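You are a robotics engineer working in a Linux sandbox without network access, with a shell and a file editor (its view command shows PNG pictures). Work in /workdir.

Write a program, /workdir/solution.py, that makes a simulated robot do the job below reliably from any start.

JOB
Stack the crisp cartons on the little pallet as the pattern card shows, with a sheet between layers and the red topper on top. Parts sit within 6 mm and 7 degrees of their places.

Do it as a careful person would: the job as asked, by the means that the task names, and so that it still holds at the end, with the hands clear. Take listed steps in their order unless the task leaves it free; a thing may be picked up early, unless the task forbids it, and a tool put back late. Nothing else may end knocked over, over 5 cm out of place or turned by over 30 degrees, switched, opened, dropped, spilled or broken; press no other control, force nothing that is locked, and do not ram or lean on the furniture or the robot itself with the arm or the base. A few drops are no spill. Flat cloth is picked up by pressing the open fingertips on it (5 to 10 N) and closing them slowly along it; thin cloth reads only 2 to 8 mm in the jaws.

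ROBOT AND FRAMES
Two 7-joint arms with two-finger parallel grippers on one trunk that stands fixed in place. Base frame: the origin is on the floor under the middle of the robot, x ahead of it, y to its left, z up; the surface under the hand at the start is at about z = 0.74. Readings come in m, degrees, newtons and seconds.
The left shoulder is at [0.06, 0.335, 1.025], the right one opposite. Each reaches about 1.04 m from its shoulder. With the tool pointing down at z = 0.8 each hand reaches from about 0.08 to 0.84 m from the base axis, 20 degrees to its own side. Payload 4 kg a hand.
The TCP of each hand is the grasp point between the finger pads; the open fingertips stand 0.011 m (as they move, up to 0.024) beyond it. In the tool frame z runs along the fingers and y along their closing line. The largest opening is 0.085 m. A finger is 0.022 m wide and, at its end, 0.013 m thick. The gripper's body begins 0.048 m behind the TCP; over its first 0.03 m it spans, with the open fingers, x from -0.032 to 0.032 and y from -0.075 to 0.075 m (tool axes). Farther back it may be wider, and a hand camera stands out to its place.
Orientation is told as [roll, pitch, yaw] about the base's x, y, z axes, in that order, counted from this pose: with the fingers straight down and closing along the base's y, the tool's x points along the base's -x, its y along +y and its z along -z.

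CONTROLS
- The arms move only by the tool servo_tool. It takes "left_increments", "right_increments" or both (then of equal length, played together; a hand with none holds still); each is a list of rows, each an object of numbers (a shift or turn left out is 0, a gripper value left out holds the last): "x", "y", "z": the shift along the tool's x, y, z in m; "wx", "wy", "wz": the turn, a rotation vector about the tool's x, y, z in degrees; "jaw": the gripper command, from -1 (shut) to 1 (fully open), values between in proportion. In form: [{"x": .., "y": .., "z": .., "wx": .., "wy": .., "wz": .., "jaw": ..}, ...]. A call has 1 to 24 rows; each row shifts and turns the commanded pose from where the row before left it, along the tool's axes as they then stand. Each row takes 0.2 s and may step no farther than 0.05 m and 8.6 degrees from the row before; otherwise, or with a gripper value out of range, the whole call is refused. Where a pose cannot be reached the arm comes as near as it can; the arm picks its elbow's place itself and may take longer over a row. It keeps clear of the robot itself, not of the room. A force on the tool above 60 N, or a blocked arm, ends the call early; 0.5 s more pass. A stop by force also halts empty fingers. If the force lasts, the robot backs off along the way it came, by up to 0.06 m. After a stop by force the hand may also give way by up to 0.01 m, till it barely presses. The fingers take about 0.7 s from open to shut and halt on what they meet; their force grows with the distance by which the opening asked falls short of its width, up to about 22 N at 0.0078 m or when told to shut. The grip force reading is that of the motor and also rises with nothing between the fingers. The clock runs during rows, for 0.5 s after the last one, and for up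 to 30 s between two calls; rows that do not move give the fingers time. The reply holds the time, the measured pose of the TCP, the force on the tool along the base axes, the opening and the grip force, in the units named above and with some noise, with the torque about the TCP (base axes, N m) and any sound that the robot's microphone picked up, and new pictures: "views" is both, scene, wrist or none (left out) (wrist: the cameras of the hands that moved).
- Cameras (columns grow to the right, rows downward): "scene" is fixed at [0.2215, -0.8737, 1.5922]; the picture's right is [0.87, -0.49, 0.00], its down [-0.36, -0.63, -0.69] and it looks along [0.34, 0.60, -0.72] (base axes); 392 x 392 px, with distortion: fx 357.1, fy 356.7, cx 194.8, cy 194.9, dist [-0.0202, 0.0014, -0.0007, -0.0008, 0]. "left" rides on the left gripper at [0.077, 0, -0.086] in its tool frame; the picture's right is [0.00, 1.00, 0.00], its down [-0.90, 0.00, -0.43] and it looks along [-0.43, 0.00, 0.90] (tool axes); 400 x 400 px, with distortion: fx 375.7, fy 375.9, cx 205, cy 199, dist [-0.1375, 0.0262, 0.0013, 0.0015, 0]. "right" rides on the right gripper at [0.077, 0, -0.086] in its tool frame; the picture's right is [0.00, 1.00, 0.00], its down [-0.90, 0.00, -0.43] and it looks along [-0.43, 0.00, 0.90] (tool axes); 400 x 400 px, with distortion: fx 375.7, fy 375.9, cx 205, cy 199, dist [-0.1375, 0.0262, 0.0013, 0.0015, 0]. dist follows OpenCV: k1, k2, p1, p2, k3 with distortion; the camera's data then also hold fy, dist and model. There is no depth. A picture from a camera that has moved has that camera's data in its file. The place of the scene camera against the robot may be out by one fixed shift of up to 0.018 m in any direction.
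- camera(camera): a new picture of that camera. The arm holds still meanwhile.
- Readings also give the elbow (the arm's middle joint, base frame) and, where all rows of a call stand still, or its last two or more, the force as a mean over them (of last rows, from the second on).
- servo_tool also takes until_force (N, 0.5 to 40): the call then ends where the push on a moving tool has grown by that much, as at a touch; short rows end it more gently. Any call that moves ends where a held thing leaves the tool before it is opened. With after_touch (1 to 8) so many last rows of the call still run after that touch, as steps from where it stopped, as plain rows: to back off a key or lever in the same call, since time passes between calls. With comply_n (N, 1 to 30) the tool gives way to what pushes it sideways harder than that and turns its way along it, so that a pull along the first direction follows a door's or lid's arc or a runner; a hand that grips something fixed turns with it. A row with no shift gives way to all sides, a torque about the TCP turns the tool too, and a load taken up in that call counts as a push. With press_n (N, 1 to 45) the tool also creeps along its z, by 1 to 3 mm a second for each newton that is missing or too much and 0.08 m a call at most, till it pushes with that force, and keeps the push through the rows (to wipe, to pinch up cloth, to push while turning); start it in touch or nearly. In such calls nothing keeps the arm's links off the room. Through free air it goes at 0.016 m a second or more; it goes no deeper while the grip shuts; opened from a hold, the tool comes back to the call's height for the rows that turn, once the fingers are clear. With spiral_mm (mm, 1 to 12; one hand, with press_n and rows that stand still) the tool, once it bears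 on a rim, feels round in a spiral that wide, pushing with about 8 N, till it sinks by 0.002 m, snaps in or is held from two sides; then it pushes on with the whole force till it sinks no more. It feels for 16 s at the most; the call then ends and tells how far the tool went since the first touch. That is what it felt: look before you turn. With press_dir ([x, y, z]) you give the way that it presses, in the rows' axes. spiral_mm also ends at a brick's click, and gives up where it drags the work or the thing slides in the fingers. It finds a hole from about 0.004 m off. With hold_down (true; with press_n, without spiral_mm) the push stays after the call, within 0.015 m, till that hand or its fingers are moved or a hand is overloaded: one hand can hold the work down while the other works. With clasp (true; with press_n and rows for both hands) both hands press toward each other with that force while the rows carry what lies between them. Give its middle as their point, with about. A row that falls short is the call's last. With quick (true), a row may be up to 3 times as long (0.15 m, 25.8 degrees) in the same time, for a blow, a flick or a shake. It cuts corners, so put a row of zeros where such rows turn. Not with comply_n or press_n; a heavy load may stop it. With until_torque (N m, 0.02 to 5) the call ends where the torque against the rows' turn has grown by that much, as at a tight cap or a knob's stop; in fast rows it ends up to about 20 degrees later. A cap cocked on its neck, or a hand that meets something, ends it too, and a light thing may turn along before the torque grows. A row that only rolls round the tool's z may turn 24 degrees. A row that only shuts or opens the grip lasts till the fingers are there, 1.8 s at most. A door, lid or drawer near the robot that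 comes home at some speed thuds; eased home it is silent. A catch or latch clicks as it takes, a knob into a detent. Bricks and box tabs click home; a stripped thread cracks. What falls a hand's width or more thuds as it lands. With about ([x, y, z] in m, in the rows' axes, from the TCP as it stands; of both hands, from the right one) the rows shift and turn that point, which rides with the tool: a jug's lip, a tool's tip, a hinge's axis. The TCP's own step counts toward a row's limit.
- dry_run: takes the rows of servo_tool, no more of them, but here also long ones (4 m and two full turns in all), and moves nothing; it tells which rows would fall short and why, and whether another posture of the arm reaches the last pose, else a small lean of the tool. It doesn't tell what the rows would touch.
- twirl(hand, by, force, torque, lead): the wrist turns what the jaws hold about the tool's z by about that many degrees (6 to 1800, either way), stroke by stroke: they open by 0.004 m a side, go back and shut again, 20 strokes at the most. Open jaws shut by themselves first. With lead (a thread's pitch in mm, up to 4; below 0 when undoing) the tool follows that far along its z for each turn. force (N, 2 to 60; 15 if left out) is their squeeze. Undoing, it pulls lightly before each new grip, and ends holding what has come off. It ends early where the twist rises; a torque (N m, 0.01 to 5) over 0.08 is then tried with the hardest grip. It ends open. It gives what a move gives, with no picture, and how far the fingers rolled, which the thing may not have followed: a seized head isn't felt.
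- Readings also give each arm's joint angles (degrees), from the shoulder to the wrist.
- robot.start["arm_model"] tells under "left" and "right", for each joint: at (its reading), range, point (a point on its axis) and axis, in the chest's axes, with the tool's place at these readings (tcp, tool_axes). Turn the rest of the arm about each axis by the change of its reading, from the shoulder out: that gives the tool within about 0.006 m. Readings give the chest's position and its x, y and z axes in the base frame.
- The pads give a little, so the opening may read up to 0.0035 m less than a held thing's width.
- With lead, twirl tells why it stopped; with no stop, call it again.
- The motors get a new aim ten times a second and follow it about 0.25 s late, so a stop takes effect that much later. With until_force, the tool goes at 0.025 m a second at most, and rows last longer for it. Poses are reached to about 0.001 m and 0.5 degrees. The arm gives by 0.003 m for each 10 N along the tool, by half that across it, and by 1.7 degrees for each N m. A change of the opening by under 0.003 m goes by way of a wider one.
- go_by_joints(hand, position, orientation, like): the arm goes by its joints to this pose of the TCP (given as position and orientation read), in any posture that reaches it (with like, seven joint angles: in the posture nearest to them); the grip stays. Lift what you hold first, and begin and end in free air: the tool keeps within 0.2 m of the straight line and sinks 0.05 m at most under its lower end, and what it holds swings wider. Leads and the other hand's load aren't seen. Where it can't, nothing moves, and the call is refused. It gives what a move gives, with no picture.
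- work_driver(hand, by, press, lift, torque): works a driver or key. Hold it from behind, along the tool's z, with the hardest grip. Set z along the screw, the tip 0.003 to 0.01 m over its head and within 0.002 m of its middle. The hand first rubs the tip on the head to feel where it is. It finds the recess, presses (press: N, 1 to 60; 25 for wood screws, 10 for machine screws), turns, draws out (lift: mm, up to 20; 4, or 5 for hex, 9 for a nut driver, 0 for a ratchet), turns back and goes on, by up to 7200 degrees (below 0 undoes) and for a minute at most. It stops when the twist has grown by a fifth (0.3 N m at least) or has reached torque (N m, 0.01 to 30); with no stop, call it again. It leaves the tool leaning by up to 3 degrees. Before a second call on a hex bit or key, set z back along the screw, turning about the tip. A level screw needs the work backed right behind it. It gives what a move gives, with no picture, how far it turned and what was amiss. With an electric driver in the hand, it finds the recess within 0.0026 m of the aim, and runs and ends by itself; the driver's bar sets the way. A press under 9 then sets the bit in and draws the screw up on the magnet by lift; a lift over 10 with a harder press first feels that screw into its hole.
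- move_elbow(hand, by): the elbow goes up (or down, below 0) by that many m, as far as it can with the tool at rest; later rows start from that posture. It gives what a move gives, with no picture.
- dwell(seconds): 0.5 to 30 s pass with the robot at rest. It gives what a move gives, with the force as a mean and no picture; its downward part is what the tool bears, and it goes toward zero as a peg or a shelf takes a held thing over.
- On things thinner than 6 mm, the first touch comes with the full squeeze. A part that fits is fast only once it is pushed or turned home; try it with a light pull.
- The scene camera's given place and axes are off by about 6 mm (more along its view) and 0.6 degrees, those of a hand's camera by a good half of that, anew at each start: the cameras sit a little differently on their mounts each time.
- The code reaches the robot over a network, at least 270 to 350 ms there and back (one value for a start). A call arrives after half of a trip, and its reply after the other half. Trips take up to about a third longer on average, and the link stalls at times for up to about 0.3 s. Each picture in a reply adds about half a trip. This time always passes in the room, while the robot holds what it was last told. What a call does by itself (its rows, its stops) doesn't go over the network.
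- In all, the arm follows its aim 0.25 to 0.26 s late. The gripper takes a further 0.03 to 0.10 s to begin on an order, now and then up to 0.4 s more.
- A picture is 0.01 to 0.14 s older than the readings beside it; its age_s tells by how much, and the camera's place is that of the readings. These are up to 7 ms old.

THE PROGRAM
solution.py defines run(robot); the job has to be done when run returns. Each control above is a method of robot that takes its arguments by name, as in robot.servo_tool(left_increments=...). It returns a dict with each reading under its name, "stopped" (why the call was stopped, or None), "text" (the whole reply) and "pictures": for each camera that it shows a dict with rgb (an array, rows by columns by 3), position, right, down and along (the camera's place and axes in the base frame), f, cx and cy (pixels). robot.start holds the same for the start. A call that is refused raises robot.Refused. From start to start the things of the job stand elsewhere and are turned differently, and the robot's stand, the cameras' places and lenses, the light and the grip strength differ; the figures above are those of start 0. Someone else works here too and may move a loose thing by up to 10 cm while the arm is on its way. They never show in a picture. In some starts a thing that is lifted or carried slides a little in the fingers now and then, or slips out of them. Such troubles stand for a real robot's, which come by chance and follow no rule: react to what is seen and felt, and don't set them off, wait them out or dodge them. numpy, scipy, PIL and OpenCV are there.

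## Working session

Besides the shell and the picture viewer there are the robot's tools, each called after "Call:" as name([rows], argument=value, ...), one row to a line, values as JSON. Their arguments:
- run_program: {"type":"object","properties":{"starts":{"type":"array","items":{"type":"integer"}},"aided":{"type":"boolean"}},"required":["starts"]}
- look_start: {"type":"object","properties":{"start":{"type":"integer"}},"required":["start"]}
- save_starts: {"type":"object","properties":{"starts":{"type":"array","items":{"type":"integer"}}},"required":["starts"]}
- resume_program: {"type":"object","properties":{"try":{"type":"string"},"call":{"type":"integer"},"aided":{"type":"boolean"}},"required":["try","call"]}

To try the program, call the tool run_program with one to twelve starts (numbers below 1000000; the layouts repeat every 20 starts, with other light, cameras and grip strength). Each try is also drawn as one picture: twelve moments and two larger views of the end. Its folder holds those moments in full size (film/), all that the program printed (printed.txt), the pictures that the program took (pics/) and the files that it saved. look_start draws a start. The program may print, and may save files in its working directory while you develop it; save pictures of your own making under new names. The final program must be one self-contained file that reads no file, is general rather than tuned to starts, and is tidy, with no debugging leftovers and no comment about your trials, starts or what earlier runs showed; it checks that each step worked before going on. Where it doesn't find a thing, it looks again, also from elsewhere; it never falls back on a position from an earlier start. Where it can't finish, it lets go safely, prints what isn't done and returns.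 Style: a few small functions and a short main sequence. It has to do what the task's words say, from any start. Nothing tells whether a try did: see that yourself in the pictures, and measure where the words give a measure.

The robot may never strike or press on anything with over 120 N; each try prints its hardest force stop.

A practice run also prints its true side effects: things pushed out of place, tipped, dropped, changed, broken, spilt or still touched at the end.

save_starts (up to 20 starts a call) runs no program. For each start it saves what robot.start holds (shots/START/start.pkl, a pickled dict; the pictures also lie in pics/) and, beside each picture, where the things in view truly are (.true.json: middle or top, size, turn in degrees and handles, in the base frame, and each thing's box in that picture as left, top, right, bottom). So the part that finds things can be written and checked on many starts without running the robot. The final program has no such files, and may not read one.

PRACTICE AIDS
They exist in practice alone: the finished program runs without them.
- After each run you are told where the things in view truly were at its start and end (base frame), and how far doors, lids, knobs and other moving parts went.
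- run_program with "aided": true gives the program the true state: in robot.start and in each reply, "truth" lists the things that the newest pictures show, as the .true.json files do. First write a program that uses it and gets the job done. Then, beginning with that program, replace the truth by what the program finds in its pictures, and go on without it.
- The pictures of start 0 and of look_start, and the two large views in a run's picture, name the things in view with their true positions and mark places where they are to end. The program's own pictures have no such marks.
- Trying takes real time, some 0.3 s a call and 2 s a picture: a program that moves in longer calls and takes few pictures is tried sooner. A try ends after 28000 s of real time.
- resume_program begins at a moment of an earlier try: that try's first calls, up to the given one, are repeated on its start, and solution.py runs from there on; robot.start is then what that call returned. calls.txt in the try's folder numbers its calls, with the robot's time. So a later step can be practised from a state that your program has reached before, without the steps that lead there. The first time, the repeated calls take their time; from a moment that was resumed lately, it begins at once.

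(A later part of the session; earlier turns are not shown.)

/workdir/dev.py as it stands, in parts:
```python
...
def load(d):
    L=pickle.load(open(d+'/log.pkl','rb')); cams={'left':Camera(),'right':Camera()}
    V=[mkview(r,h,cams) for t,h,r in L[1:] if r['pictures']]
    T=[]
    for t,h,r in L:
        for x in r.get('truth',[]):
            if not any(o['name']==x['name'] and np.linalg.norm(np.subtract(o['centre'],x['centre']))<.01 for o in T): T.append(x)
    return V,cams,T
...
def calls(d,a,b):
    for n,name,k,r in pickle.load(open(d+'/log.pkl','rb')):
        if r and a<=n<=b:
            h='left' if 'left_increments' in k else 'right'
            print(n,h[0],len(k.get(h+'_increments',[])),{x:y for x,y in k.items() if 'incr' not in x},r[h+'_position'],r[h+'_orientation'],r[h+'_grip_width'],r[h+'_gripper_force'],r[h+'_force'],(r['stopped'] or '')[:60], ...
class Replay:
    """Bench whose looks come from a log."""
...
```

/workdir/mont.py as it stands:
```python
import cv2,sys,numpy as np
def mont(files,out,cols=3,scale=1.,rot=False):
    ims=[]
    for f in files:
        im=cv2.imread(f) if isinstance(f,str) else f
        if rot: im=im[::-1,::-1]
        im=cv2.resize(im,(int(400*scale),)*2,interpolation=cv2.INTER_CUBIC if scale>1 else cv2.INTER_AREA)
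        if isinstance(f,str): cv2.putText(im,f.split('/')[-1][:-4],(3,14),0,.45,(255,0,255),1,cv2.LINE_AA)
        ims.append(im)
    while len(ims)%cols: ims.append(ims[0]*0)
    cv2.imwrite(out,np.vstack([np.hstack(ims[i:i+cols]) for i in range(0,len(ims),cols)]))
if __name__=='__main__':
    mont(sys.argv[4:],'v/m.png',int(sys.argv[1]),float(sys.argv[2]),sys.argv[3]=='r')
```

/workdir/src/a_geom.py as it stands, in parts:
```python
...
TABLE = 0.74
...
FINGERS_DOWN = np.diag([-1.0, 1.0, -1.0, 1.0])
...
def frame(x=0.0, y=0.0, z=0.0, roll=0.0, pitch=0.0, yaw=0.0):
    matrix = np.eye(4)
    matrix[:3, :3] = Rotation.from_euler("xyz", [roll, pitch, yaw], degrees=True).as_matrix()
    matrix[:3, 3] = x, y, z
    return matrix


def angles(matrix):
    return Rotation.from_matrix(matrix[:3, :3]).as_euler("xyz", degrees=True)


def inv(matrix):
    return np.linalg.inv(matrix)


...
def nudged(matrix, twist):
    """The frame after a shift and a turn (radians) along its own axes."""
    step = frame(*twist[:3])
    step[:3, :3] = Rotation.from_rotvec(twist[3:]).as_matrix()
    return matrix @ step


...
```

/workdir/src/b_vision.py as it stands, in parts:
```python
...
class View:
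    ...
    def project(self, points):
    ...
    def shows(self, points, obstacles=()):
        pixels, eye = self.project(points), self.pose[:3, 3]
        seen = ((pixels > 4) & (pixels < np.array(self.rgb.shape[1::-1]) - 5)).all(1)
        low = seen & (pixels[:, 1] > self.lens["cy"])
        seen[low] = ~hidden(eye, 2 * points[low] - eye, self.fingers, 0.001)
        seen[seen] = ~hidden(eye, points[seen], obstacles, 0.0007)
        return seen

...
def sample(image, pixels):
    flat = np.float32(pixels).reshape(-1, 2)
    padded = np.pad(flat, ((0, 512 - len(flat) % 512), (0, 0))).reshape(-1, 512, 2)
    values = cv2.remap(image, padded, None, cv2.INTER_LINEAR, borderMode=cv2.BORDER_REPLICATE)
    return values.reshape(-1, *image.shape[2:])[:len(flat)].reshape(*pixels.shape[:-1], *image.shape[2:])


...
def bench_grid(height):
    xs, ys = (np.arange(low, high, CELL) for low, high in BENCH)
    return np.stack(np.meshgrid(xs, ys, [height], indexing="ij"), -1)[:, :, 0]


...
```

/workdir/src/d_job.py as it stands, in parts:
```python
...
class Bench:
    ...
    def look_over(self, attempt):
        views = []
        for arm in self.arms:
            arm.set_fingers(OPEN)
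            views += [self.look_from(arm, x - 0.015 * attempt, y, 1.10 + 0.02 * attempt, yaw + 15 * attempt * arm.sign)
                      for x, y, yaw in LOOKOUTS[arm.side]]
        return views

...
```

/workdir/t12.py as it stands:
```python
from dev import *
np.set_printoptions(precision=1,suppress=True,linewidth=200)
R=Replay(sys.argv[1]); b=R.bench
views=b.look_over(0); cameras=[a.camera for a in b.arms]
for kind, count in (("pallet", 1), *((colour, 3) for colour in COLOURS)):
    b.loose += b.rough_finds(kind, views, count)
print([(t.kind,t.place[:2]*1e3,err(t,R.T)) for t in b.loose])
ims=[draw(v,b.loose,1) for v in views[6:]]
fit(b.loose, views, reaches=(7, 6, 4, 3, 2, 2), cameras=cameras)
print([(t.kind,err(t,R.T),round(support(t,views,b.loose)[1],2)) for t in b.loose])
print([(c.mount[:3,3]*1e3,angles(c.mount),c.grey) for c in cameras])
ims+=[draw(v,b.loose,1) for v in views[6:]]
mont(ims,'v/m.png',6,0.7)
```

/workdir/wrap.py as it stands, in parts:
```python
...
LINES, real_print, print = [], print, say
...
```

View /workdir/v/m.png

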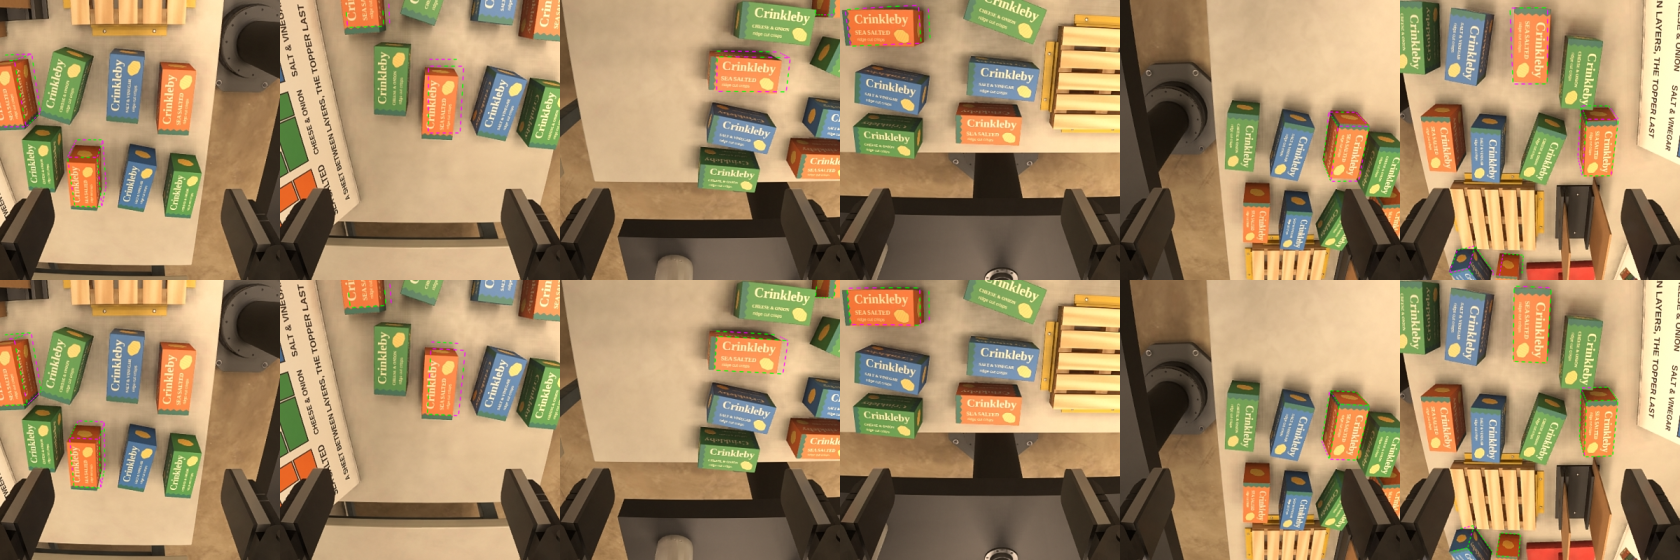

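```bash
cd /workdir && grep -v joints runs/011_start372/full.txt | cut -c1-330 | sed -n '1,16p;34,50p'; python3 -c "
from dev import *
calls('runs/011_start351',319,330); print(); calls('runs/011_start372',108,115);print(); calls('runs/011_start372',208,219)
"; grep -B6 "landed" runs/011_start351/full.txt | cut -c1-300
```

```text
[26 66s] update: missing {'orange': 1, 'green': 1} p369,-160,772/90 o438,188,773/88 o280,27,773/108 o576,41,772/19 g566,147,773/7 g461,3,773/108 g268,170,773/95 b359,201,772/78 b369,34,773/96 b278,-361,773/79 b377,-490,772/86 s575,-140,825/90 s514,-181,825/90 t549,-409,740/58 [(array([ 0.4,  0.9, -6.5]), array([-0.5, -0.1, -0.5]
[52 162s] update: missing {'orange': 1, 'green': 1, 'blue': 1, 'topper': 1} p368,-160,772/90 o438,188,773/88 o280,27,773/108 o576,41,772/19 g566,147,773/7 g461,3,773/108 g268,170,773/95 b359,201,772/78 b369,34,773/96 b278,-361,773/79 s575,-140,825/90 s514,-181,825/90 [(array([ 0.4,  0.9, -6.5]), array([-0.5, -0.1, -0.5])), (arra
[78 260s] update: missing {'orange': 1, 'green': 1, 'blue': 2, 'topper': 1} p368,-160,772/90 o438,188,773/88 o280,27,773/108 o576,41,772/19 g566,147,773/7 g461,3,773/108 g268,170,773/95 b359,201,772/78 b369,34,773/96 s574,-140,825/90 s514,-181,825/90 [(array([ 0.4,  0.9, -6.5]), array([-0.5, -0.1, -0.5])), (array([-2.1, -1.1,  0
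[87 320s] update: missing {}  [(array([ 2.3,  4.5, -2.1]), array([-0.5, -0.4, -0.6])), (array([-2.1, -1.6,  0.8]), array([-0.3,  0.1,  0.2]))]
[87 320s] LEVEL done pallet [array([ 0.1, -0.2,  0. ,  0.4,  0. ])] real 942
[87 320s] pick orange left cost 0.0 [439.  188.9 773. ] -> [ 424.7 -132.4  805. ] grip 0.0 [0. 0. 0.] 0.066
[90 361s]    locate orange resting 1.00 moved [-0.2 -0.4  0. ] [ 0.  0. -0.] err [-0.6 -1.4  0.  -0.2  0. ]
[95 369s]    sits orange True (np.int64(22), np.float64(0.9583333333333334)) moved [ 0.3  0.6 -3. ] [ 0.   0.4 -0. ] err [-1.  -0.6 -3.  -0.5  0. ]
[95 369s]    held 0.049 12.0
[97 374s]    follow orange 0.99 moved [0.1 0.  0.5] [ 0.  -0.4  0. ] err [-1.2 -0.2 -2.1 -0.4  0. ]
[103 387s]    follow orange 0.99 moved [ 0.   0.3 -0.5] [ 0.   0.4 -0. ] err [-0.6 -0.1 -2.7 -0.4  0. ]
[109 396s]    locate orange resting 1.00 moved [-0.9 -0.3  0. ] [0.  0.  0.3] err [-0.9 -1.2  0.  -0.3  0. ]
[109 396s] pick orange left cost 0.2 [280.9  27.1 773. ] -> [ 342.2 -105.6  805. ] grip 0.0 [0. 0. 0.] 0.074
[111 401s]    locate orange resting 1.00 moved [-0.1 -0.1  0. ] [ 0.   0.  -0.1] err [-0.9 -0.9  0.   0.4  0. ]
[115 406s] Looking again: the fingers landed on something at the orange part
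[142 478s] update: missing {} o425,-132,805/90 o302,42,773/105 o576,41,772/19 g566,147,773/7 g461,3,773/108 g268,169,773/95 b359,201,772/79 b370,34,773/96 s575,-140,825/90 s515,-179,825/90 o378,-360,773/96 g290,-506,773/105 b378,-494,772/86 b274,-361,772/80 t544,-411,740/58 
[189 592s]    held 0.049 10.7
[191 598s]    follow orange 0.98 moved [1.4 0.1 0.1] [-0.   0.2  0. ] err [-1.2 -1.7 -2.4  0.1  0. ]
[195 609s]    follow orange 0.98 moved [ 0.  -0.2 -0.4] [ 0.  -0.2  0. ] err [-0.4 -1.5 -1.8 -0.4  0. ]
[204 622s]    locate orange resting 1.00 moved [-0.3 -0.6  0. ] [0.  0.  0.4] err [-0.8 -1.3  0.  -0.2  0. ]
[210 643s]    locate orange resting 0.90 moved [ 1.9 -1.   0. ] [0.  0.  0.3] err [ 0.6  1.7  0.  -0.2  0. ]
[210 643s]    locate orange resting 0.74 moved [-1.5 -0.9  0. ] [0.  0.  0.2] err [ 0.7 -0.4  0.   0.   0. ]
[210 643s]    locate orange resting 0.73 moved [1.1 2.5 0. ] [0.  0.  0.3] err [0.5 1.8 0.  0.8 0. ]
[210 643s]    locate orange resting 0.75 moved [ 2.5 -1.3  0. ] [0. 0. 0.] err [ 0.7 -0.2  0.   0.4  0. ]
[210 643s] LEVEL done orange [array([ 0.6,  1.7,  0. , -0.2,  0. ]), array([ 0.7, -0.4,  0. ,  0. ,  0. ]), array([0.5, 1.8, 0. , 0.8, 0. ]), array([ 0.7, -0.2,  0. ,  0.4,  0. ])] real 1314
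[210 643s] pick sheet right cost 0.0 [ 515.3 -179.1  825. ] -> [ 370.1 -160.2  839.5] grip 0.0 [ 90.   0. 180.] 0.03
[212 654s]    locate sheet resting 1.00 moved [1.1 0.  1.1] [0.  0.1 0. ] err [ 1.4  2.   0.   0.2 90. ]
[216 661s]    held 0.0027 27.6
[217 663s]   !! right stopped in row 6 (right hand): the held thing left the tool; the commanded pose is now the measured one None [0.504, -0.1942, 1.0518] 0.0002
[217 663s] Looking again: the sheet part left the fingers
[243 728s] update: missing {'sheet': 1} g566,147,773/7 g461,3,773/108 g268,169,773/95 b359,201,772/79 b370,34,773/97 s574,-140,825/90 g290,-506,773/105 b378,-494,772/86 b274,-361,772/80 t544,-410,740/58 
[269 813s] Not done: development cap: {'sheet': 1}
319 l 2 {'views': 'wrist'} [0.675, 0.1565, 0.7952] [-0.1, 0.0, 91.8] 0.0478 13.9 [0.6, -0.2, 0.6]  
320 l 19 {} [0.4166, -0.1317, 1.0234] [-0.2, -0.4, 90.5] 0.0478 13.8 [0.6, 0.4, -0.1]  
321 l 2 {'views': 'wrist'} [0.4167, -0.1319, 1.0229] [-0.1, -0.4, 90.5] 0.0478 13.6 [0.4, -0.7, 0.4]  
322 l 1 {} [0.4158, -0.1328, 1.0226] [0.3, -0.7, 90.0] 0.0478 13.6 [-0.4, -0.4, -1.4]  
323 l 1 {} [0.4151, -0.1321, 1.0221] [-0.1, -1.1, 90.0] 0.0478 13.4 [0.9, -0.8, -0.3]  
324 l 1 {} [0.4158, -0.131, 1.0232] [-0.4, -0.7, 90.0] 0.0478 13.7 [0.7, 0.4, -0.7]  
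325 l 1 {} [0.4163, -0.133, 1.0226] [0.3, -0.7, 90.5] 0.0478 13.3 [-0.2, 0.5, -0.1]  
326 l 3 {'until_force': 3} [0.4208, -0.1326, 0.9144] [0.2, -0.8, 90.1] 0.0478 14.2 [-0.1, -0.6, -0.1]  
327 l 18 {} [0.6704, 0.1534, 0.9202] [-0.1, -0.9, 91.4] 0.0478 13.3 [0.4, -1.4, -0.1]  
328 l 4 {'until_force': 2.5} [0.675, 0.158, 0.7955] [-0.3, -1.1, 91.6] 0.0478 13.6 [1.0, -0.2, 0.3] stopped in row 4 (left hand): the force on the tool changed  
329 l 2 {} [0.6754, 0.1579, 0.7952] [-0.3, -1.1, 92.1] 0.0602 0.1 [0.6, 0.2, -0.9]  
330 l 2 {} [0.676, 0.1576, 0.8648] [-0.3, -1.0, 92.1] 0.0602 0.0 [0.1, -0.5, -0.3]  

108 l 2 {} [0.4262, -0.1325, 0.8989] [-0.1, -0.5, 90.1] 0.0852 0.1 [-0.8, 0.6, -0.7]  
109 l 2 {'views': 'wrist'} [0.4262, -0.1324, 0.8989] [-0.1, -0.5, 90.1] 0.0852 0.0 [-0.3, -0.1, 0.4]  
110 l 9 {} [0.2795, 0.0263, 0.8605] [0.0, 0.4, 108.7] 0.0852 0.0 [-0.1, -0.3, -0.6]  
111 l 2 {'views': 'wrist'} [0.2795, 0.0263, 0.8605] [0.1, 0.2, 108.7] 0.0852 0.1 [0.0, 0.4, -0.4]  
112 l 2 {} [0.2795, 0.0263, 0.8606] [0.1, 0.2, 108.7] 0.0743 0.1 [0.3, -0.3, 0.2]  
113 l 1 {} [0.2811, 0.0269, 0.8381] [-0.2, -0.1, 108.1] 0.0743 0.1 [-0.6, -0.4, -0.5]  
114 l 2 {'until_force': 4} [0.2812, 0.0272, 0.8202] [-0.4, -0.1, 108.2] 0.0743 0.4 [0.1, -0.5, 1.1] stopped in row 2 (left hand): the force on the tool changed  
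115 l 2 {} [0.282, 0.0274, 0.8803] [-0.1, -0.1, 108.6] 0.0741 0.1 [-0.2, 0.1, -0.7]  

208 r 2 {'views': 'wrist'} [0.369, -0.1203, 0.9926] [0.3, -0.1, -90.0] 0.0846 0.0 [0.0, 0.3, 0.8]  
209 r 24 {} [0.3706, -0.2002, 0.9881] [0.4, 0.0, 89.8] 0.0846 0.1 [-0.4, 0.2, -0.1]  
210 r 2 {'views': 'wrist'} [0.3707, -0.2005, 0.9883] [0.3, 0.0, 90.0] 0.0846 0.0 [0.4, -0.4, -0.2]  
211 r 24 {} [0.5151, -0.1782, 0.9594] [0.1, -0.2, -89.9] 0.0846 0.1 [-1.1, 0.0, -0.2]  
212 r 2 {'views': 'wrist'} [0.515, -0.1781, 0.9593] [0.1, -0.3, -90.0] 0.0846 0.0 [-0.9, 0.0, -0.3]  
213 r 2 {} [0.5154, -0.1787, 0.9592] [0.1, -0.3, -89.9] 0.0301 0.2 [-0.2, 0.0, -0.5]  
214 r 1 {} [0.5166, -0.1783, 0.9405] [-0.1, 0.1, -89.9] 0.0301 0.1 [-0.1, 0.0, -0.4]  
215 r 2 {'until_force': 4} [0.5154, -0.1776, 0.8974] [-0.1, 0.1, -89.9] 0.0301 0.0 [-0.3, 0.2, -0.5]  
216 r 2 {} [0.5154, -0.1773, 0.8975] [-0.1, 0.1, -89.9] 0.0027 27.6 [-0.4, -0.1, 0.3]  
217 r 6 {} [0.504, -0.1942, 1.0518] [0.4, 0.3, -89.7] 0.0002 26.5 [-0.6, 1.8, 1.5] stopped in row 6 (right hand): the held thing left the tool; 
218 r 2 {} [0.5045, -0.1953, 1.0492] [0.2, 0.2, -89.8] 0.0848 0.0 [-0.8, 0.3, -0.4]  
219 r 4 {} [0.5495, -0.1502, 1.1014] [0.0, -0.1, -90.3] 0.0848 0.0 [-0.1, -1.0, 0.4]  
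[308 733s]    locate green resting 0.78 moved [ 1.8 -0.3  0. ] [ 0.   0.  -0.4] err [ 0.4  0.2  0.  -0.3  0. ]
[308 733s] pick green left cost 0.3 [674.4 156.8 773. ] -> [ 416.1 -131.2  874. ] grip 0.0 [0. 0. 0.] 0.074
[311 744s]    locate green resting 1.00 moved [-0.5  0.4  0. ] [0.  0.  0.2] err [ 0.1 -0.7  0.  -0.1  0. ]
[319 756s]    sits green True (np.int64(25), np.float64(1.0)) moved [ 0.9 -0.2 -3.2] [0.  0.5 0. ] err [ 0.2  0.4 -4.  -0.2  0. ]
[319 756s]    held 0.0478 13.9
[321 762s]    follow green 0.99 moved [-0.4  0.1  0. ] [-0.   0.4  0. ] err [-0.2 -0.2 -4.3  0.5  0. ]
[330 786s] Looking again: the green part landed on something
```

```bash
cd /workdir && python3 -c "
from dev import *
ims=[]
for n,name,k,r in pickle.load(open('runs/011_start372/log.pkl','rb')):
    if r and r.get('pictures') and 205<n<245:
        ims.append(list(r['pictures'].values())[0]['rgb'][...,::-1].copy())
        print(n,[(t['centre'],t['yaw'],t['tilt']) for t in r['truth'] if 'sheet' in t['name']])
mont(ims[:8],'v/m.png',4,0.9)
"
```

```text
208 [([0.515, -0.18, 0.825], -90.0, 90), ([0.575, -0.14, 0.825], -90.0, 90)]
210 [([0.515, -0.18, 0.825], -90.0, 90), ([0.575, -0.14, 0.825], -90.0, 90)]
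212 [([0.515, -0.18, 0.825], -90.0, 90), ([0.575, -0.14, 0.825], -90.0, 90)]
220 [([0.517, -0.18, 0.825], -90.0, 89), ([0.575, -0.14, 0.825], -90.0, 90)]
222 [([0.517, -0.18, 0.825], -90.0, 89), ([0.575, -0.14, 0.825], -90.0, 90)]
224 [([0.517, -0.18, 0.825], -90.0, 89), ([0.575, -0.14, 0.825], -90.0, 90)]
226 [([0.517, -0.18, 0.825], -90.0, 89), ([0.575, -0.14, 0.825], -90.0, 90)]
228 [([0.517, -0.18, 0.825], -90.0, 89), ([0.575, -0.14, 0.825], -90.0, 90)]
230 [([0.517, -0.18, 0.825], -90.0, 89), ([0.575, -0.14, 0.825], -90.0, 90)]
233 [([0.517, -0.18, 0.825], -90.0, 89), ([0.575, -0.14, 0.825], -90.0, 90)]
235 [([0.517, -0.18, 0.825], -90.0, 89), ([0.575, -0.14, 0.825], -90.0, 90)]
237 [([0.517, -0.18, 0.825], -90.0, 89), ([0.575, -0.14, 0.825], -90.0, 90)]
239 [([0.517, -0.18, 0.825], -90.0, 89), ([0.575, -0.14, 0.825], -90.0, 90)]
241 [([0.517, -0.18, 0.825], -90.0, 89), ([0.575, -0.14, 0.825], -90.0, 90)]
243 [([0.517, -0.18, 0.825], -90.0, 89), ([0.575, -0.14, 0.825], -90.0, 90)]
```

View /workdir/v/m.png

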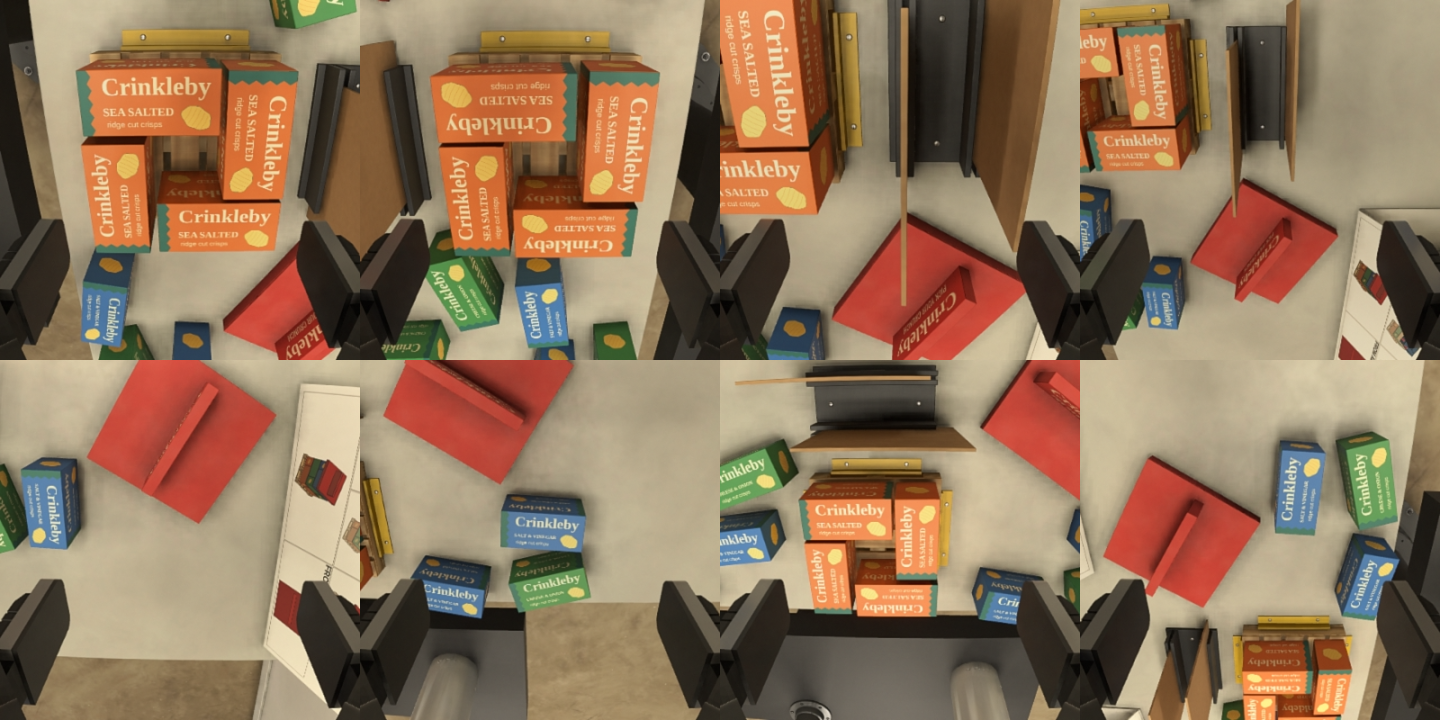

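```bash
cd /workdir && python3 -c "
from dev import *
for n,name,k,r in pickle.load(open('runs/011_start351/log.pkl','rb')):
    if r and n in (325,326): print([l for l in r['text'].split('\n') if 'left' in l and ('joint' in l or 'reach' in l or 'row' in l or 'elbow' in l)])
for d in glob.glob('runs/011*'):
    for n,name,k,r in pickle.load(open(d+'/log.pkl','rb')):
        if r and '242' not in d:
            for l in r['text'].split('\n'):
                if 'out of reach' in l or 'short' in l: print(d,n,l[:200])
calls('runs/011_start221',207,210); calls('runs/011_start416',392,395)
"; grep -h -B4 -A3 "left the fingers" runs/011_start221/full.txt runs/011_start416/full.txt | cut -c1-280 | grep -v sits; python3 -c "
from dev import *
calls('runs/011_start286',393,397)
for n,name,k,r in pickle.load(open('runs/011_start286/log.pkl','rb')):
    if r and r['stopped'] and n>390: print(n,r['right_position'],r['right_orientation'],r['right_force'],r['right_ft_torque'])
"
```

```text
['left_joint angles: [42.2, 42.9, -25.6, 50.9, 17.2, 89.9, 27.7]', 'left_elbow: [0.2782, 0.1416, 1.336]', "left joints allow a turn about the tool's z of: [160.0, -220.0]"]
['left_joint angles: [40.0, 47.1, -26.2, 64.0, 19.9, 73.8, 25.4]', 'left_elbow: [0.2985, 0.1373, 1.314]', "left joints allow a turn about the tool's z of: [170.0, -240.0]"]
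207 l 2 {} [0.526, 0.2026, 0.7969] [-0.1, 0.0, 81.0] 0.0487 12.6 [-0.6, 0.9, -0.1]  
208 l 2 {'views': 'wrist'} [0.526, 0.2026, 0.7969] [-0.1, 0.0, 81.0] 0.0487 12.7 [0.8, 0.0, 0.1]  
209 l 19 {} [0.4839, 0.0669, 0.9211] [0.1, 0.2, 83.9] 0.0448 0.0 [-2.3, -2.2, 1.2] stopped in row 11 (left hand): the held thing left the tool; thud
210 l 21 {} [0.4211, 0.6028, 1.0813] [0.0, 0.0, 149.9] 0.0448 0.3 [-0.8, 0.0, 0.0]  
392 l 2 {} [0.4736, 0.2081, 0.7951] [0.0, 0.0, 81.5] 0.0492 9.7 [-0.1, -1.0, 0.1]  
393 l 2 {'views': 'wrist'} [0.4736, 0.2081, 0.7951] [0.0, 0.0, 81.5] 0.0492 9.6 [0.0, 1.1, 0.6]  
394 l 18 {} [0.4835, 0.0442, 1.058] [-0.1, 0.2, 134.6] 0.0449 0.2 [-0.5, 0.0, 0.7] stopped in row 13 (left hand): the held thing left the tool; thud
395 l 21 {} [0.4204, 0.6018, 1.0781] [-0.2, 0.0, 150.1] 0.0449 0.0 [0.2, -0.7, 0.4]  
[202 522s]    locate green resting 1.00 moved [0.2 0.5 0. ] [ 0.   0.  -0.2] err [ 1.1 -0.6 -0.   0.2  0. ]
[208 531s]    held 0.0487 12.7
[209 534s]   !! left stopped in row 11 (left hand): the held thing left the tool; the commanded pose is now the measured one thud [0.4839, 0.0669, 0.9211] 0.0448
[209 534s] Looking again: the green part left the fingers
[236 605s] update: missing {} g425,-186,874/90 g343,-213,874/-179 b367,182,773/95 b384,-533,772/85 b365,44,773/90 g276,213,773/76 b284,-357,773/78 s575,-141,825/89 t548,-433,739/81 g523,173,772/81 
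[236 605s] pick green right cost 0.3 [276.7 213.7 773. ] -> [ 315.5 -132.   874. ] grip 0.0 [  0.   0. 180.] 0.074
[240 629s]    locate green resting 1.00 moved [-0.2  1.2  0. ] [0. 0. 0.] err [ 0.5 -0.2  0.  -0.   0. ]
--
[385 906s]    locate blue resting 1.00 moved [-0.1  0.2  0. ] [0.  0.  0.1] err [-1.3  0.7 -0.   0.4  0. ]
[393 918s]    held 0.0492 9.6
[394 922s]   !! left stopped in row 13 (left hand): the held thing left the tool; the commanded pose is now the measured one thud [0.4835, 0.0442, 1.058] 0.0449
[394 922s] Looking again: the blue part left the fingers
[421 995s] update: missing {} b525,-130,943/-89 b444,32,773/89 b389,-386,773/94 t629,-446,740/92 b483,136,773/105 
[421 995s] pick blue right cost 0.1 [445.   32.3 773. ] -> [ 442.6 -106.1  943. ] grip 0.0 [  0.   0. 180.] 0.074
[425 1024s]    locate blue resting 1.00 moved [-1.8 -0.8  0. ] [0.  0.  0.2] err [ 0.8 -1.4  0.  -0.1  0. ]
393 r 2 {'views': 'wrist'} [0.4196, -0.2101, 1.0505] [0.2, 2.1, 90.1] 0.0139 20.7 [-0.2, -0.9, -0.3]  
394 r 1 {} [0.421, -0.2103, 1.0437] [-0.2, 1.3, 90.1] 0.0139 21.3 [0.1, -0.1, 0.1]  
395 r 2 {'until_force': 2.5} [0.4209, -0.2093, 1.0381] [-0.1, 1.2, 90.2] 0.0139 20.6 [0.4, 0.0, -0.3] stopped in row 1 (right hand): the force on the tool changed 
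396 r 17 {} [0.5772, -0.5192, 0.9922] [-0.1, 1.7, 90.2] 0.0139 21.2 [0.1, 0.5, 0.3]  
397 r 6 {'until_force': 2.5} [0.5782, -0.5153, 0.8027] [0.1, 1.7, 90.7] 0.0139 20.7 [0.2, 0.3, -0.1] stopped in row 6 (right hand): the force on the tool changed 
395 [0.4209, -0.2093, 1.0381] [-0.1, 1.2, 90.2] [0.4, 0.0, -0.3] [-0.01, 0.01, 0.02]
397 [0.5782, -0.5153, 0.8027] [0.1, 1.7, 90.7] [0.2, 0.3, -0.1] [-0.02, 0.04, -0.02]
449 [0.42, -0.2095, 1.0403] [0.3, 2.2, 89.5] [0.6, -0.4, -0.5] [-0.01, -0.02, 0.03]
451 [0.5787, -0.5166, 0.8068] [0.0, 2.3, 90.6] [0.2, 0.0, -0.6] [-0.01, 0.0, 0.02]
498 [0.4205, -0.2096, 1.0403] [-0.2, 2.1, 90.1] [0.3, 0.3, -0.1] [0.0, 0.0, -0.01]
500 [0.5798, -0.518, 0.8037] [0.1, 2.3, 90.4] [-0.8, 0.5, -0.5] [0.01, -0.01, -0.01]
543 [0.4206, -0.2108, 1.041] [-0.1, 1.9, 90.0] [-0.3, -0.3, 0.5] [0.02, 0.01, 0.0]
545 [0.5795, -0.5207, 0.8052] [0.3, 2.3, 90.4] [0.5, 0.1, -0.5] [-0.01, 0.0, -0.01]
```

```bash
cd /workdir && cat > t13.py <<'EOF'
from dev import *
np.set_printoptions(precision=1,suppress=True,linewidth=200)
E={}
for d in sorted(glob.glob('runs/011*')):
    if '242' in d: continue
    prev=None
    for n,name,k,r in pickle.load(open(d+'/log.pkl','rb')):
        if not r: continue
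        h='left' if 'left_increments' in k else 'right'
        if prev and not r['stopped']:
            T=frame(*prev[h+'_position'],*prev[h+'_orientation'])@FINGERS_DOWN; T0=T
            for row in k[h+'_increments']:
                T=nudged(T,np.r_[[row.get(a,0) for a in 'xyz'],np.radians([row.get('w'+a,0) for a in 'xyz'])])
            M=frame(*r[h+'_position'],*r[h+'_orientation'])@FINGERS_DOWN
            e=(M-T)[:3,3]*1e3; L=np.linalg.norm((T-T0)[:3,3])
            key=('feel' if 'until_force' in k else 'move', 0 if L<1e-5 else 1 if L<.005 else 2 if L<.03 else 3 if L<.07 else 4 if L<.13 else 5)
            E.setdefault(key,[]).append(np.r_[e,angles(inv(T)@M)])
            if key[0]=='feel' and np.linalg.norm(e)>3.2: print(d,n,h,round(L,3),e,angles(inv(T)@M),r[h+'_joint angles'])
        prev=r
for k in sorted(E):
    a=np.array(E[k]); print(k,len(a),'rms',np.sqrt((a**2).mean(0)),'max',np.abs(a).max(0))
EOF
python3 t13.py
```

```text
runs/011_start205 137 right 0.107 [-2.9 -1.7  1.9] [-0.1  0.1 -0. ] [17.0, 18.9, -16.4, 130.5, 11.4, 32.2, 47.6]
runs/011_start264 426 right 0.111 [-2.9 -2.4 -0.9] [ 0.  -0.1 -0.1] [6.2, 14.9, -39.5, 105.6, 10.6, 63.2, -49.5]
runs/011_start307 74 left 0.11 [-0.6 -3.1 -0.9] [ 0.1 -0.   0.2] [60.2, 48.6, 8.9, 70.7, -7.6, 61.4, -50.4]
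runs/011_start307 103 right 0.109 [-2.3 -1.   2.7] [-0.  -0.1 -0.2] [14.6, 20.4, -1.9, 126.9, 0.8, 32.7, -106.9]
runs/011_start307 240 left 0.111 [ 2.4 -0.2  2.3] [-0.1  0.3 -0. ] [55.3, 45.5, -7.5, 63.0, 5.3, 71.5, 27.8]
runs/011_start307 269 right 0.108 [ 0.4 -2.8  2.8] [ 0.1 -0.3 -0. ] [6.3, 25.4, -25.0, 103.1, 11.9, 55.2, -36.2]
runs/011_start307 400 right 0.108 [2.1 1.8 2.6] [-0.1 -0.1 -0. ] [-20.7, 18.7, -40.3, 101.2, 13.1, 65.4, -23.7]
runs/011_start351 326 left 0.11 [ 4.8 -0.5  2.2] [-0.2  0.   0. ] [40.0, 47.1, -26.2, 64.0, 19.9, 73.8, 25.4]
('feel', 2) 55 rms [0.8 0.6 0.7 0.2 0.2 0.2] max [2.3 1.8 2.1 0.5 0.4 0.6]
('feel', 3) 191 rms [0.8 0.8 0.8 0.2 0.2 0.2] max [2.5 2.4 2.9 0.4 0.4 0.6]
('feel', 4) 96 rms [1.2 1.1 1.1 0.2 0.2 0.2] max [4.8 3.1 2.8 0.4 0.6 0.5]
('feel', 5) 2 rms [1.4 1.4 0.6 0.2 0.2 0. ] max [1.9 1.9 0.8 0.2 0.2 0. ]
('move', 0) 1868 rms [0.2 0.3 0.3 0.1 0.1 0.1] max [1.4 1.8 2.6 0.6 0.6 0.6]
('move', 1) 765 rms [0.5 0.5 0.6 0.2 0.2 0.2] max [2.  1.7 1.9 0.7 0.5 0.6]
('move', 2) 272 rms [0.7 0.7 0.7 0.2 0.2 0.2] max [2.8 2.3 1.9 0.5 0.5 0.5]
('move', 3) 172 rms [0.9 0.9 1.  0.2 0.1 0.1] max [2.8 2.7 4.  0.5 0.4 0.5]
('move', 4) 325 rms [1.  0.9 1.  0.2 0.2 0.2] max [5.  2.9 4.5 0.6 0.5 0.6]
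('move', 5) 888 rms [1.4 1.2 1.4 0.2 0.2 0.2] max [5.7 4.7 5.6 0.7 0.9 2.2]
```

```bash
cd /workdir && sed -i 's/views\[6:\]/views[int(sys.argv[2]):][:6]/' t12.py && python3 t12.py runs/011_start372 0; grep -h "update: missing {}  \[" runs/01[01]*/full.txt | awk 'NR%1==0' | sed 's/.*missing {}//; s/array//g' | tr -s ' ' | uniq | tail -32 | cut -c1-130
```

```text
[('pallet', array([ 372., -163.]), array([ 2., -3.,  0.])), ('orange', array([441., 188.]), array([ 1., -2.,  1.])), ('orange', array([285.,  26.]), array([ 3., -2.,  2.])), ('orange', array([576.,  41.]), array([-1., -2.,  0.])), ('green', array([567., 146.]), array([ 0., -2.,  3.])), ('green', array([465.,   5.]), array([3., 0., 2.])), ('green', array([270., 170.]), array([ 0., -1.,  0.])), ('blue', array([360., 200.]), array([ 0., -2.,  1.])), ('blue', array([372.,  35.]), array([1., 0., 3.])), ('blue', array([ 387., -487.]), array([  9.,   8., -12.]))]
[('pallet', array([-0.9, -0.9,  0.2]), np.float64(0.88)), ('orange', array([-1. , -1. , -0.2]), np.float64(0.95)), ('orange', array([-1.6, -0.7,  0.4]), np.float64(0.93)), ('orange', array([-0.6, -1.2, -0.1]), np.float64(0.95)), ('green', array([-0.4, -1. ,  0.4]), np.float64(0.99)), ('green', array([-0.7, -1.3,  0.2]), np.float64(0.88)), ('green', array([-1.4, -0.5,  0.2]), np.float64(0.97)), ('blue', array([-1. , -0.3, -0.1]), np.float64(0.98)), ('blue', array([-1.5, -0.7, -0.2]), np.float64(0.89)), ('blue', array([ 5.8,  2.7, -9.2]), np.float64(0.53))]
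[(array([ 0.4,  0.9, -6.5]), array([-0.5, -0.1, -0.5]), array([171.9, 159.2, 131.6], dtype=float32)), (array([-2.1, -1.1,  0.3]), array([-0.3,  0.1,  0.3]), array([207. , 190.4, 157.3], dtype=float32))]
 [(([ 0.5, 2.7, -2.3]), ([ 0.4, 0.4, -0.1])), (([1.9, 5.3, 0.7]), ([ 0.2, 0.2, -0.1]))]
 [(([-0.1, 2.1, -1.9]), ([ 0.3, 0.5, -0.1])), (([2.5, 4.5, 0.6]), ([ 0.1, 0.1, -0.2]))]
 [(([ 1.2, -2.5, -2.9]), ([-0.1, 0.1, -0.2])), (([-1.3, -0.7, 0.7]), ([ 0.2, -0. , 0.2]))]
 [(([ 0.8, -2.2, -2.9]), ([-0.1, 0.1, -0.1])), (([-1.8, -0.9, 0.8]), ([0.2, 0.1, 0.2]))]
 [(([-3. , 2.5, -0.7]), ([0.4, 0. , 0.2])), (([-2.6, -2. , -3.4]), ([-0. , 0.2, 0.2]))]
 [(([-2.8, 1.5, -0.4]), ([0.3, 0. , 0.2])), (([-2.9, -1.8, -3.4]), ([0. , 0.2, 0.1]))]
 [(([ 0.6, 3.7, -4.6]), ([ 0. , 0.2, -0.2])), (([ 2.1, -2.9, 2.7]), ([-0.2, -0.2, 0.4]))]
 [(([-0.2, 3.8, -4.7]), ([ 0. , 0.3, -0.2])), (([ 1.5, -3.4, 2.7]), ([-0.3, -0.1, 0.5]))]
 [(([ 1.2, -2.7, -2.9]), ([-0.1, 0.1, -0.2])), (([-0.7, -0.6, 1. ]), ([ 0.2, -0.1, 0.2]))]
 [(([ 1.1, -2. , -2.9]), ([-0. , 0.1, -0.1])), (([-1.5, -0.8, 1.1]), ([0.2, 0. , 0.2]))]
 [(([-1.2, -1.1, -5.9]), ([ 0. , 0.1, -0.2])), (([ 0.3, -0.7, 0.7]), ([-0.1, 0.1, 0.1]))]
 [(([-1.6, -0.7, -6.7]), ([ 0.1, 0.2, -0.3])), (([ 0. , -1.6, 0.4]), ([-0.2, 0.1, 0.1]))]
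 [(([ 2.5, 2.8, -0.4]), ([-0.1, -0.2, 0.6])), (([-0.9, 3.5, -8.4]), ([ 0.3, -0.3, -0.1]))]
 [(([ 2.1, 3.2, -0.5]), ([-0. , -0.1, 0.5])), (([-1.2, 3.5, -8.4]), ([ 0.3, -0.2, -0. ]))]
 [(([-0.1, 1. , 0. ]), ([-0.2, -0.1, -0.2])), (([-0., -0., 4.]), ([-0.1, -0.2, -0. ]))]
 [(([-1.6, 1.8, -0.4]), ([-0.1, 0.1, -0.1])), (([-1. , -0.5, 3.9]), ([-0.2, -0.1, 0.1]))]
 [(([ 0.2, 1.1, -5.3]), ([0.6, 0. , 0.2])), (([ 3. , -0.3, 0.4]), ([-0.4, 0.2, 0.2]))]
 [(([ 0.9, -0.6, -4.4]), ([ 0.5, -0.1, 0. ])), (([ 2.5, 0. , -0. ]), ([-0.4, 0.2, 0.2]))]
 [(([ 2. , 3.1, -3.6]), ([ 0.4, 0.2, -0.2])), (([-1.3, 3.8, -2. ]), ([-0.2, 0. , -0.1]))]
 [(([ 2.4, 2.4, -3.1]), ([ 0.3, 0.1, -0.2])), (([ 0.2, 4.2, -2.2]), ([-0.2, -0.1, -0.3]))]
 [(([ 0.1, 3. , -2.8]), ([ 0.4, -0.3, 0.4])), (([-0.2, 1.7, -0.7]), ([-0.6, 0.1, -0.1]))]
 [(([-0.7, 2. , -2.8]), ([ 0.3, -0.2, 0.5])), (([-0.4, 0.8, -0.9]), ([-0.7, 0.1, -0.1]))]
 [(([ 2.3, 4.5, -2.1]), ([-0.5, -0.4, -0.6])), (([-2.1, -1.6, 0.8]), ([-0.3, 0.1, 0.2]))]
 [(([2.2, 1.6, 0.3]), ([-0.4, -0.4, -0.3])), (([ 1.3, 4.2, -3.6]), ([ 0.4, -0.2, -0.2]))]
 [(([ 0.5, 3.2, -0.5]), ([-0.3, -0.2, -0.3])), (([ 0.2, 3.5, -3.4]), ([ 0.4, -0. , -0.1]))]
 [(([ 1. , -2. , 3.3]), ([-0.1, -0.1, -0.4])), (([-1.5, -0.2, -0.1]), ([-0. , 0.1, 0.3]))]
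 [(([ 0.8, -3.4, 3.8]), ([-0.3, -0.1, -0.4])), (([-1. , -0.2, -0.3]), ([-0. , 0. , 0.2]))]
```

View /workdir/v/m.png

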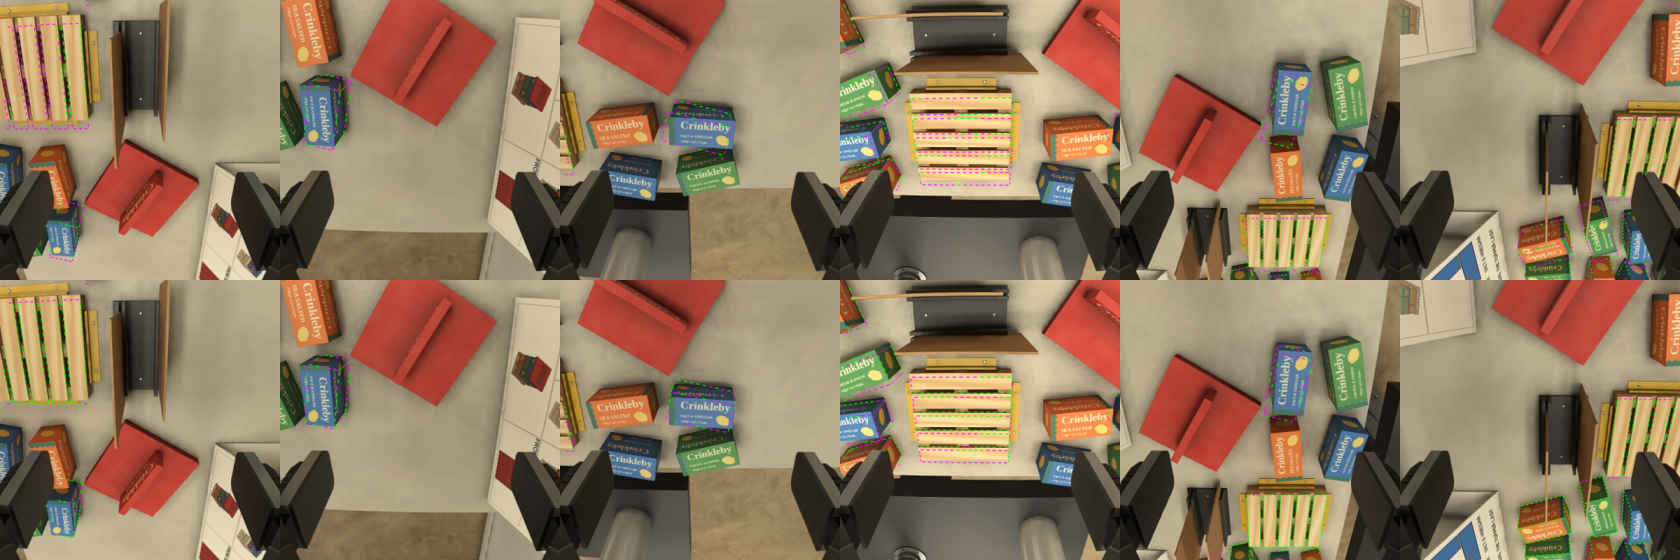

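```bash
cd /workdir && python3 - <<'EOF'
from dev import *
import os
np.set_printoptions(precision=0,suppress=True,linewidth=200)
# cache first looks
for d in sorted(glob.glob('runs/009*')+glob.glob('runs/01[01]*')):
    if '242' in d: continue
    R=Replay(d); b=R.bench; V=b.look_over(0)
    out=[]
    for a,Vs in zip(b.arms,(V[:6],V[6:])):
        new=[];ref=[]
        for v in Vs:
            px=v.rgb[:240:4,::4].reshape(-1,3)+1; top=px.max(1)
            g=px[(px.min(1)>.5*top)&(top>110)&(top<254)]; new.append(np.median(g,0))
            P=bench_grid(TABLE)[::4,::4].reshape(-1,3); P=P[(P[:,0]>.3)&(P[:,0]<.7)&(P[:,1]>-.7)&(P[:,1]<.45)]
            P=P[np.min([np.linalg.norm(P[:,:2]-t['centre'][:2],axis=1)-max(t['size'][:2])*.7 for t in R.T],0)>.05]
            P=P[v.shows(P)]
            ref+=list(sample(v.rgb,v.project(P))) if len(P) else []
        ref=np.median(ref,0); new=np.median(new,0)
        out+=[ref,a.camera.grey/ref*100,new/ref*100]
    print(d[5:],*out)
EOF
```

```text
009_start0 [187. 184. 165.] [94. 94. 94.] [93. 94. 91.] [195. 194. 175.] [87. 87. 85.] [83. 85. 83.]
009_start3 [210. 202. 168.] [91. 90. 90.] [90. 89. 88.] [206. 202. 172.] [91. 92. 92.] [89. 90. 90.]
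009_start8 [231. 215. 171.] [93. 93. 94.] [92. 92. 92.] [202. 189. 156.] [96. 96. 95.] [93. 93. 92.]
010_start0 [188. 184. 165.] [94. 94. 94.] [93. 94. 90.] [196. 194. 175.] [87. 87. 85.] [83. 85. 83.]
010_start205 [204. 191. 149.] [95. 95. 95.] [94. 94. 94.] [172. 161. 130.] [97. 96. 96.] [94. 95. 94.]
010_start210 [227. 203. 165.] [94. 94. 94.] [92. 92. 94.] [205. 191. 160.] [89. 89. 89.] [85. 86. 86.]
010_start3 [209. 202. 168.] [91. 90. 90.] [90. 89. 88.] [206. 202. 172.] [91. 92. 92.] [89. 90. 90.]
011_start205 [204. 190. 149.] [95. 95. 95.] [94. 94. 93.] [171. 161. 129.] [96. 96. 96.] [94. 94. 94.]
011_start221 [211. 197. 163.] [92. 92. 92.] [93. 93. 90.] [197. 186. 157.] [95. 95. 94.] [92. 92. 91.]
011_start264 [216. 206. 169.] [94. 94. 95.] [93. 93. 94.] [203. 204. 176.] [93. 92. 92.] [91. 91. 90.]
011_start286 [209. 197. 168.] [91. 90. 90.] [92. 91. 89.] [202. 186. 155.] [92. 92. 93.] [90. 91. 91.]
011_start307 [236. 224. 191.] [89. 88. 88.] [86. 86. 87.] [200. 184. 154.] [98. 98. 98.] [96. 96. 97.]
011_start329 [220. 206. 171.] [87. 87. 88.] [87. 87. 87.] [205. 194. 161.] [95. 95. 95.] [90. 92. 92.]
011_start351 [185. 183. 159.] [96. 97. 98.] [96. 96. 94.] [198. 186. 165.] [90. 91. 91.] [87. 89. 87.]
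011_start372 [183. 170. 140.] [94. 94. 94.] [94. 94. 93.] [221. 204. 168.] [94. 93. 93.] [90. 91. 90.]
011_start394 [180. 171. 147.] [95. 96. 97.] [96. 97. 95.] [202. 192. 163.] [86. 86. 86.] [83. 84. 84.]
011_start416 [189. 178. 148.] [ 98.  99. 100.] [97. 97. 96.] [191. 183. 157.] [94. 95. 95.] [90. 91. 89.]
011_start438 [213. 202. 167.] [96. 96. 96.] [94. 93. 91.] [220. 187. 146.] [ 62.  79. 112.] [87. 89. 89.]
```

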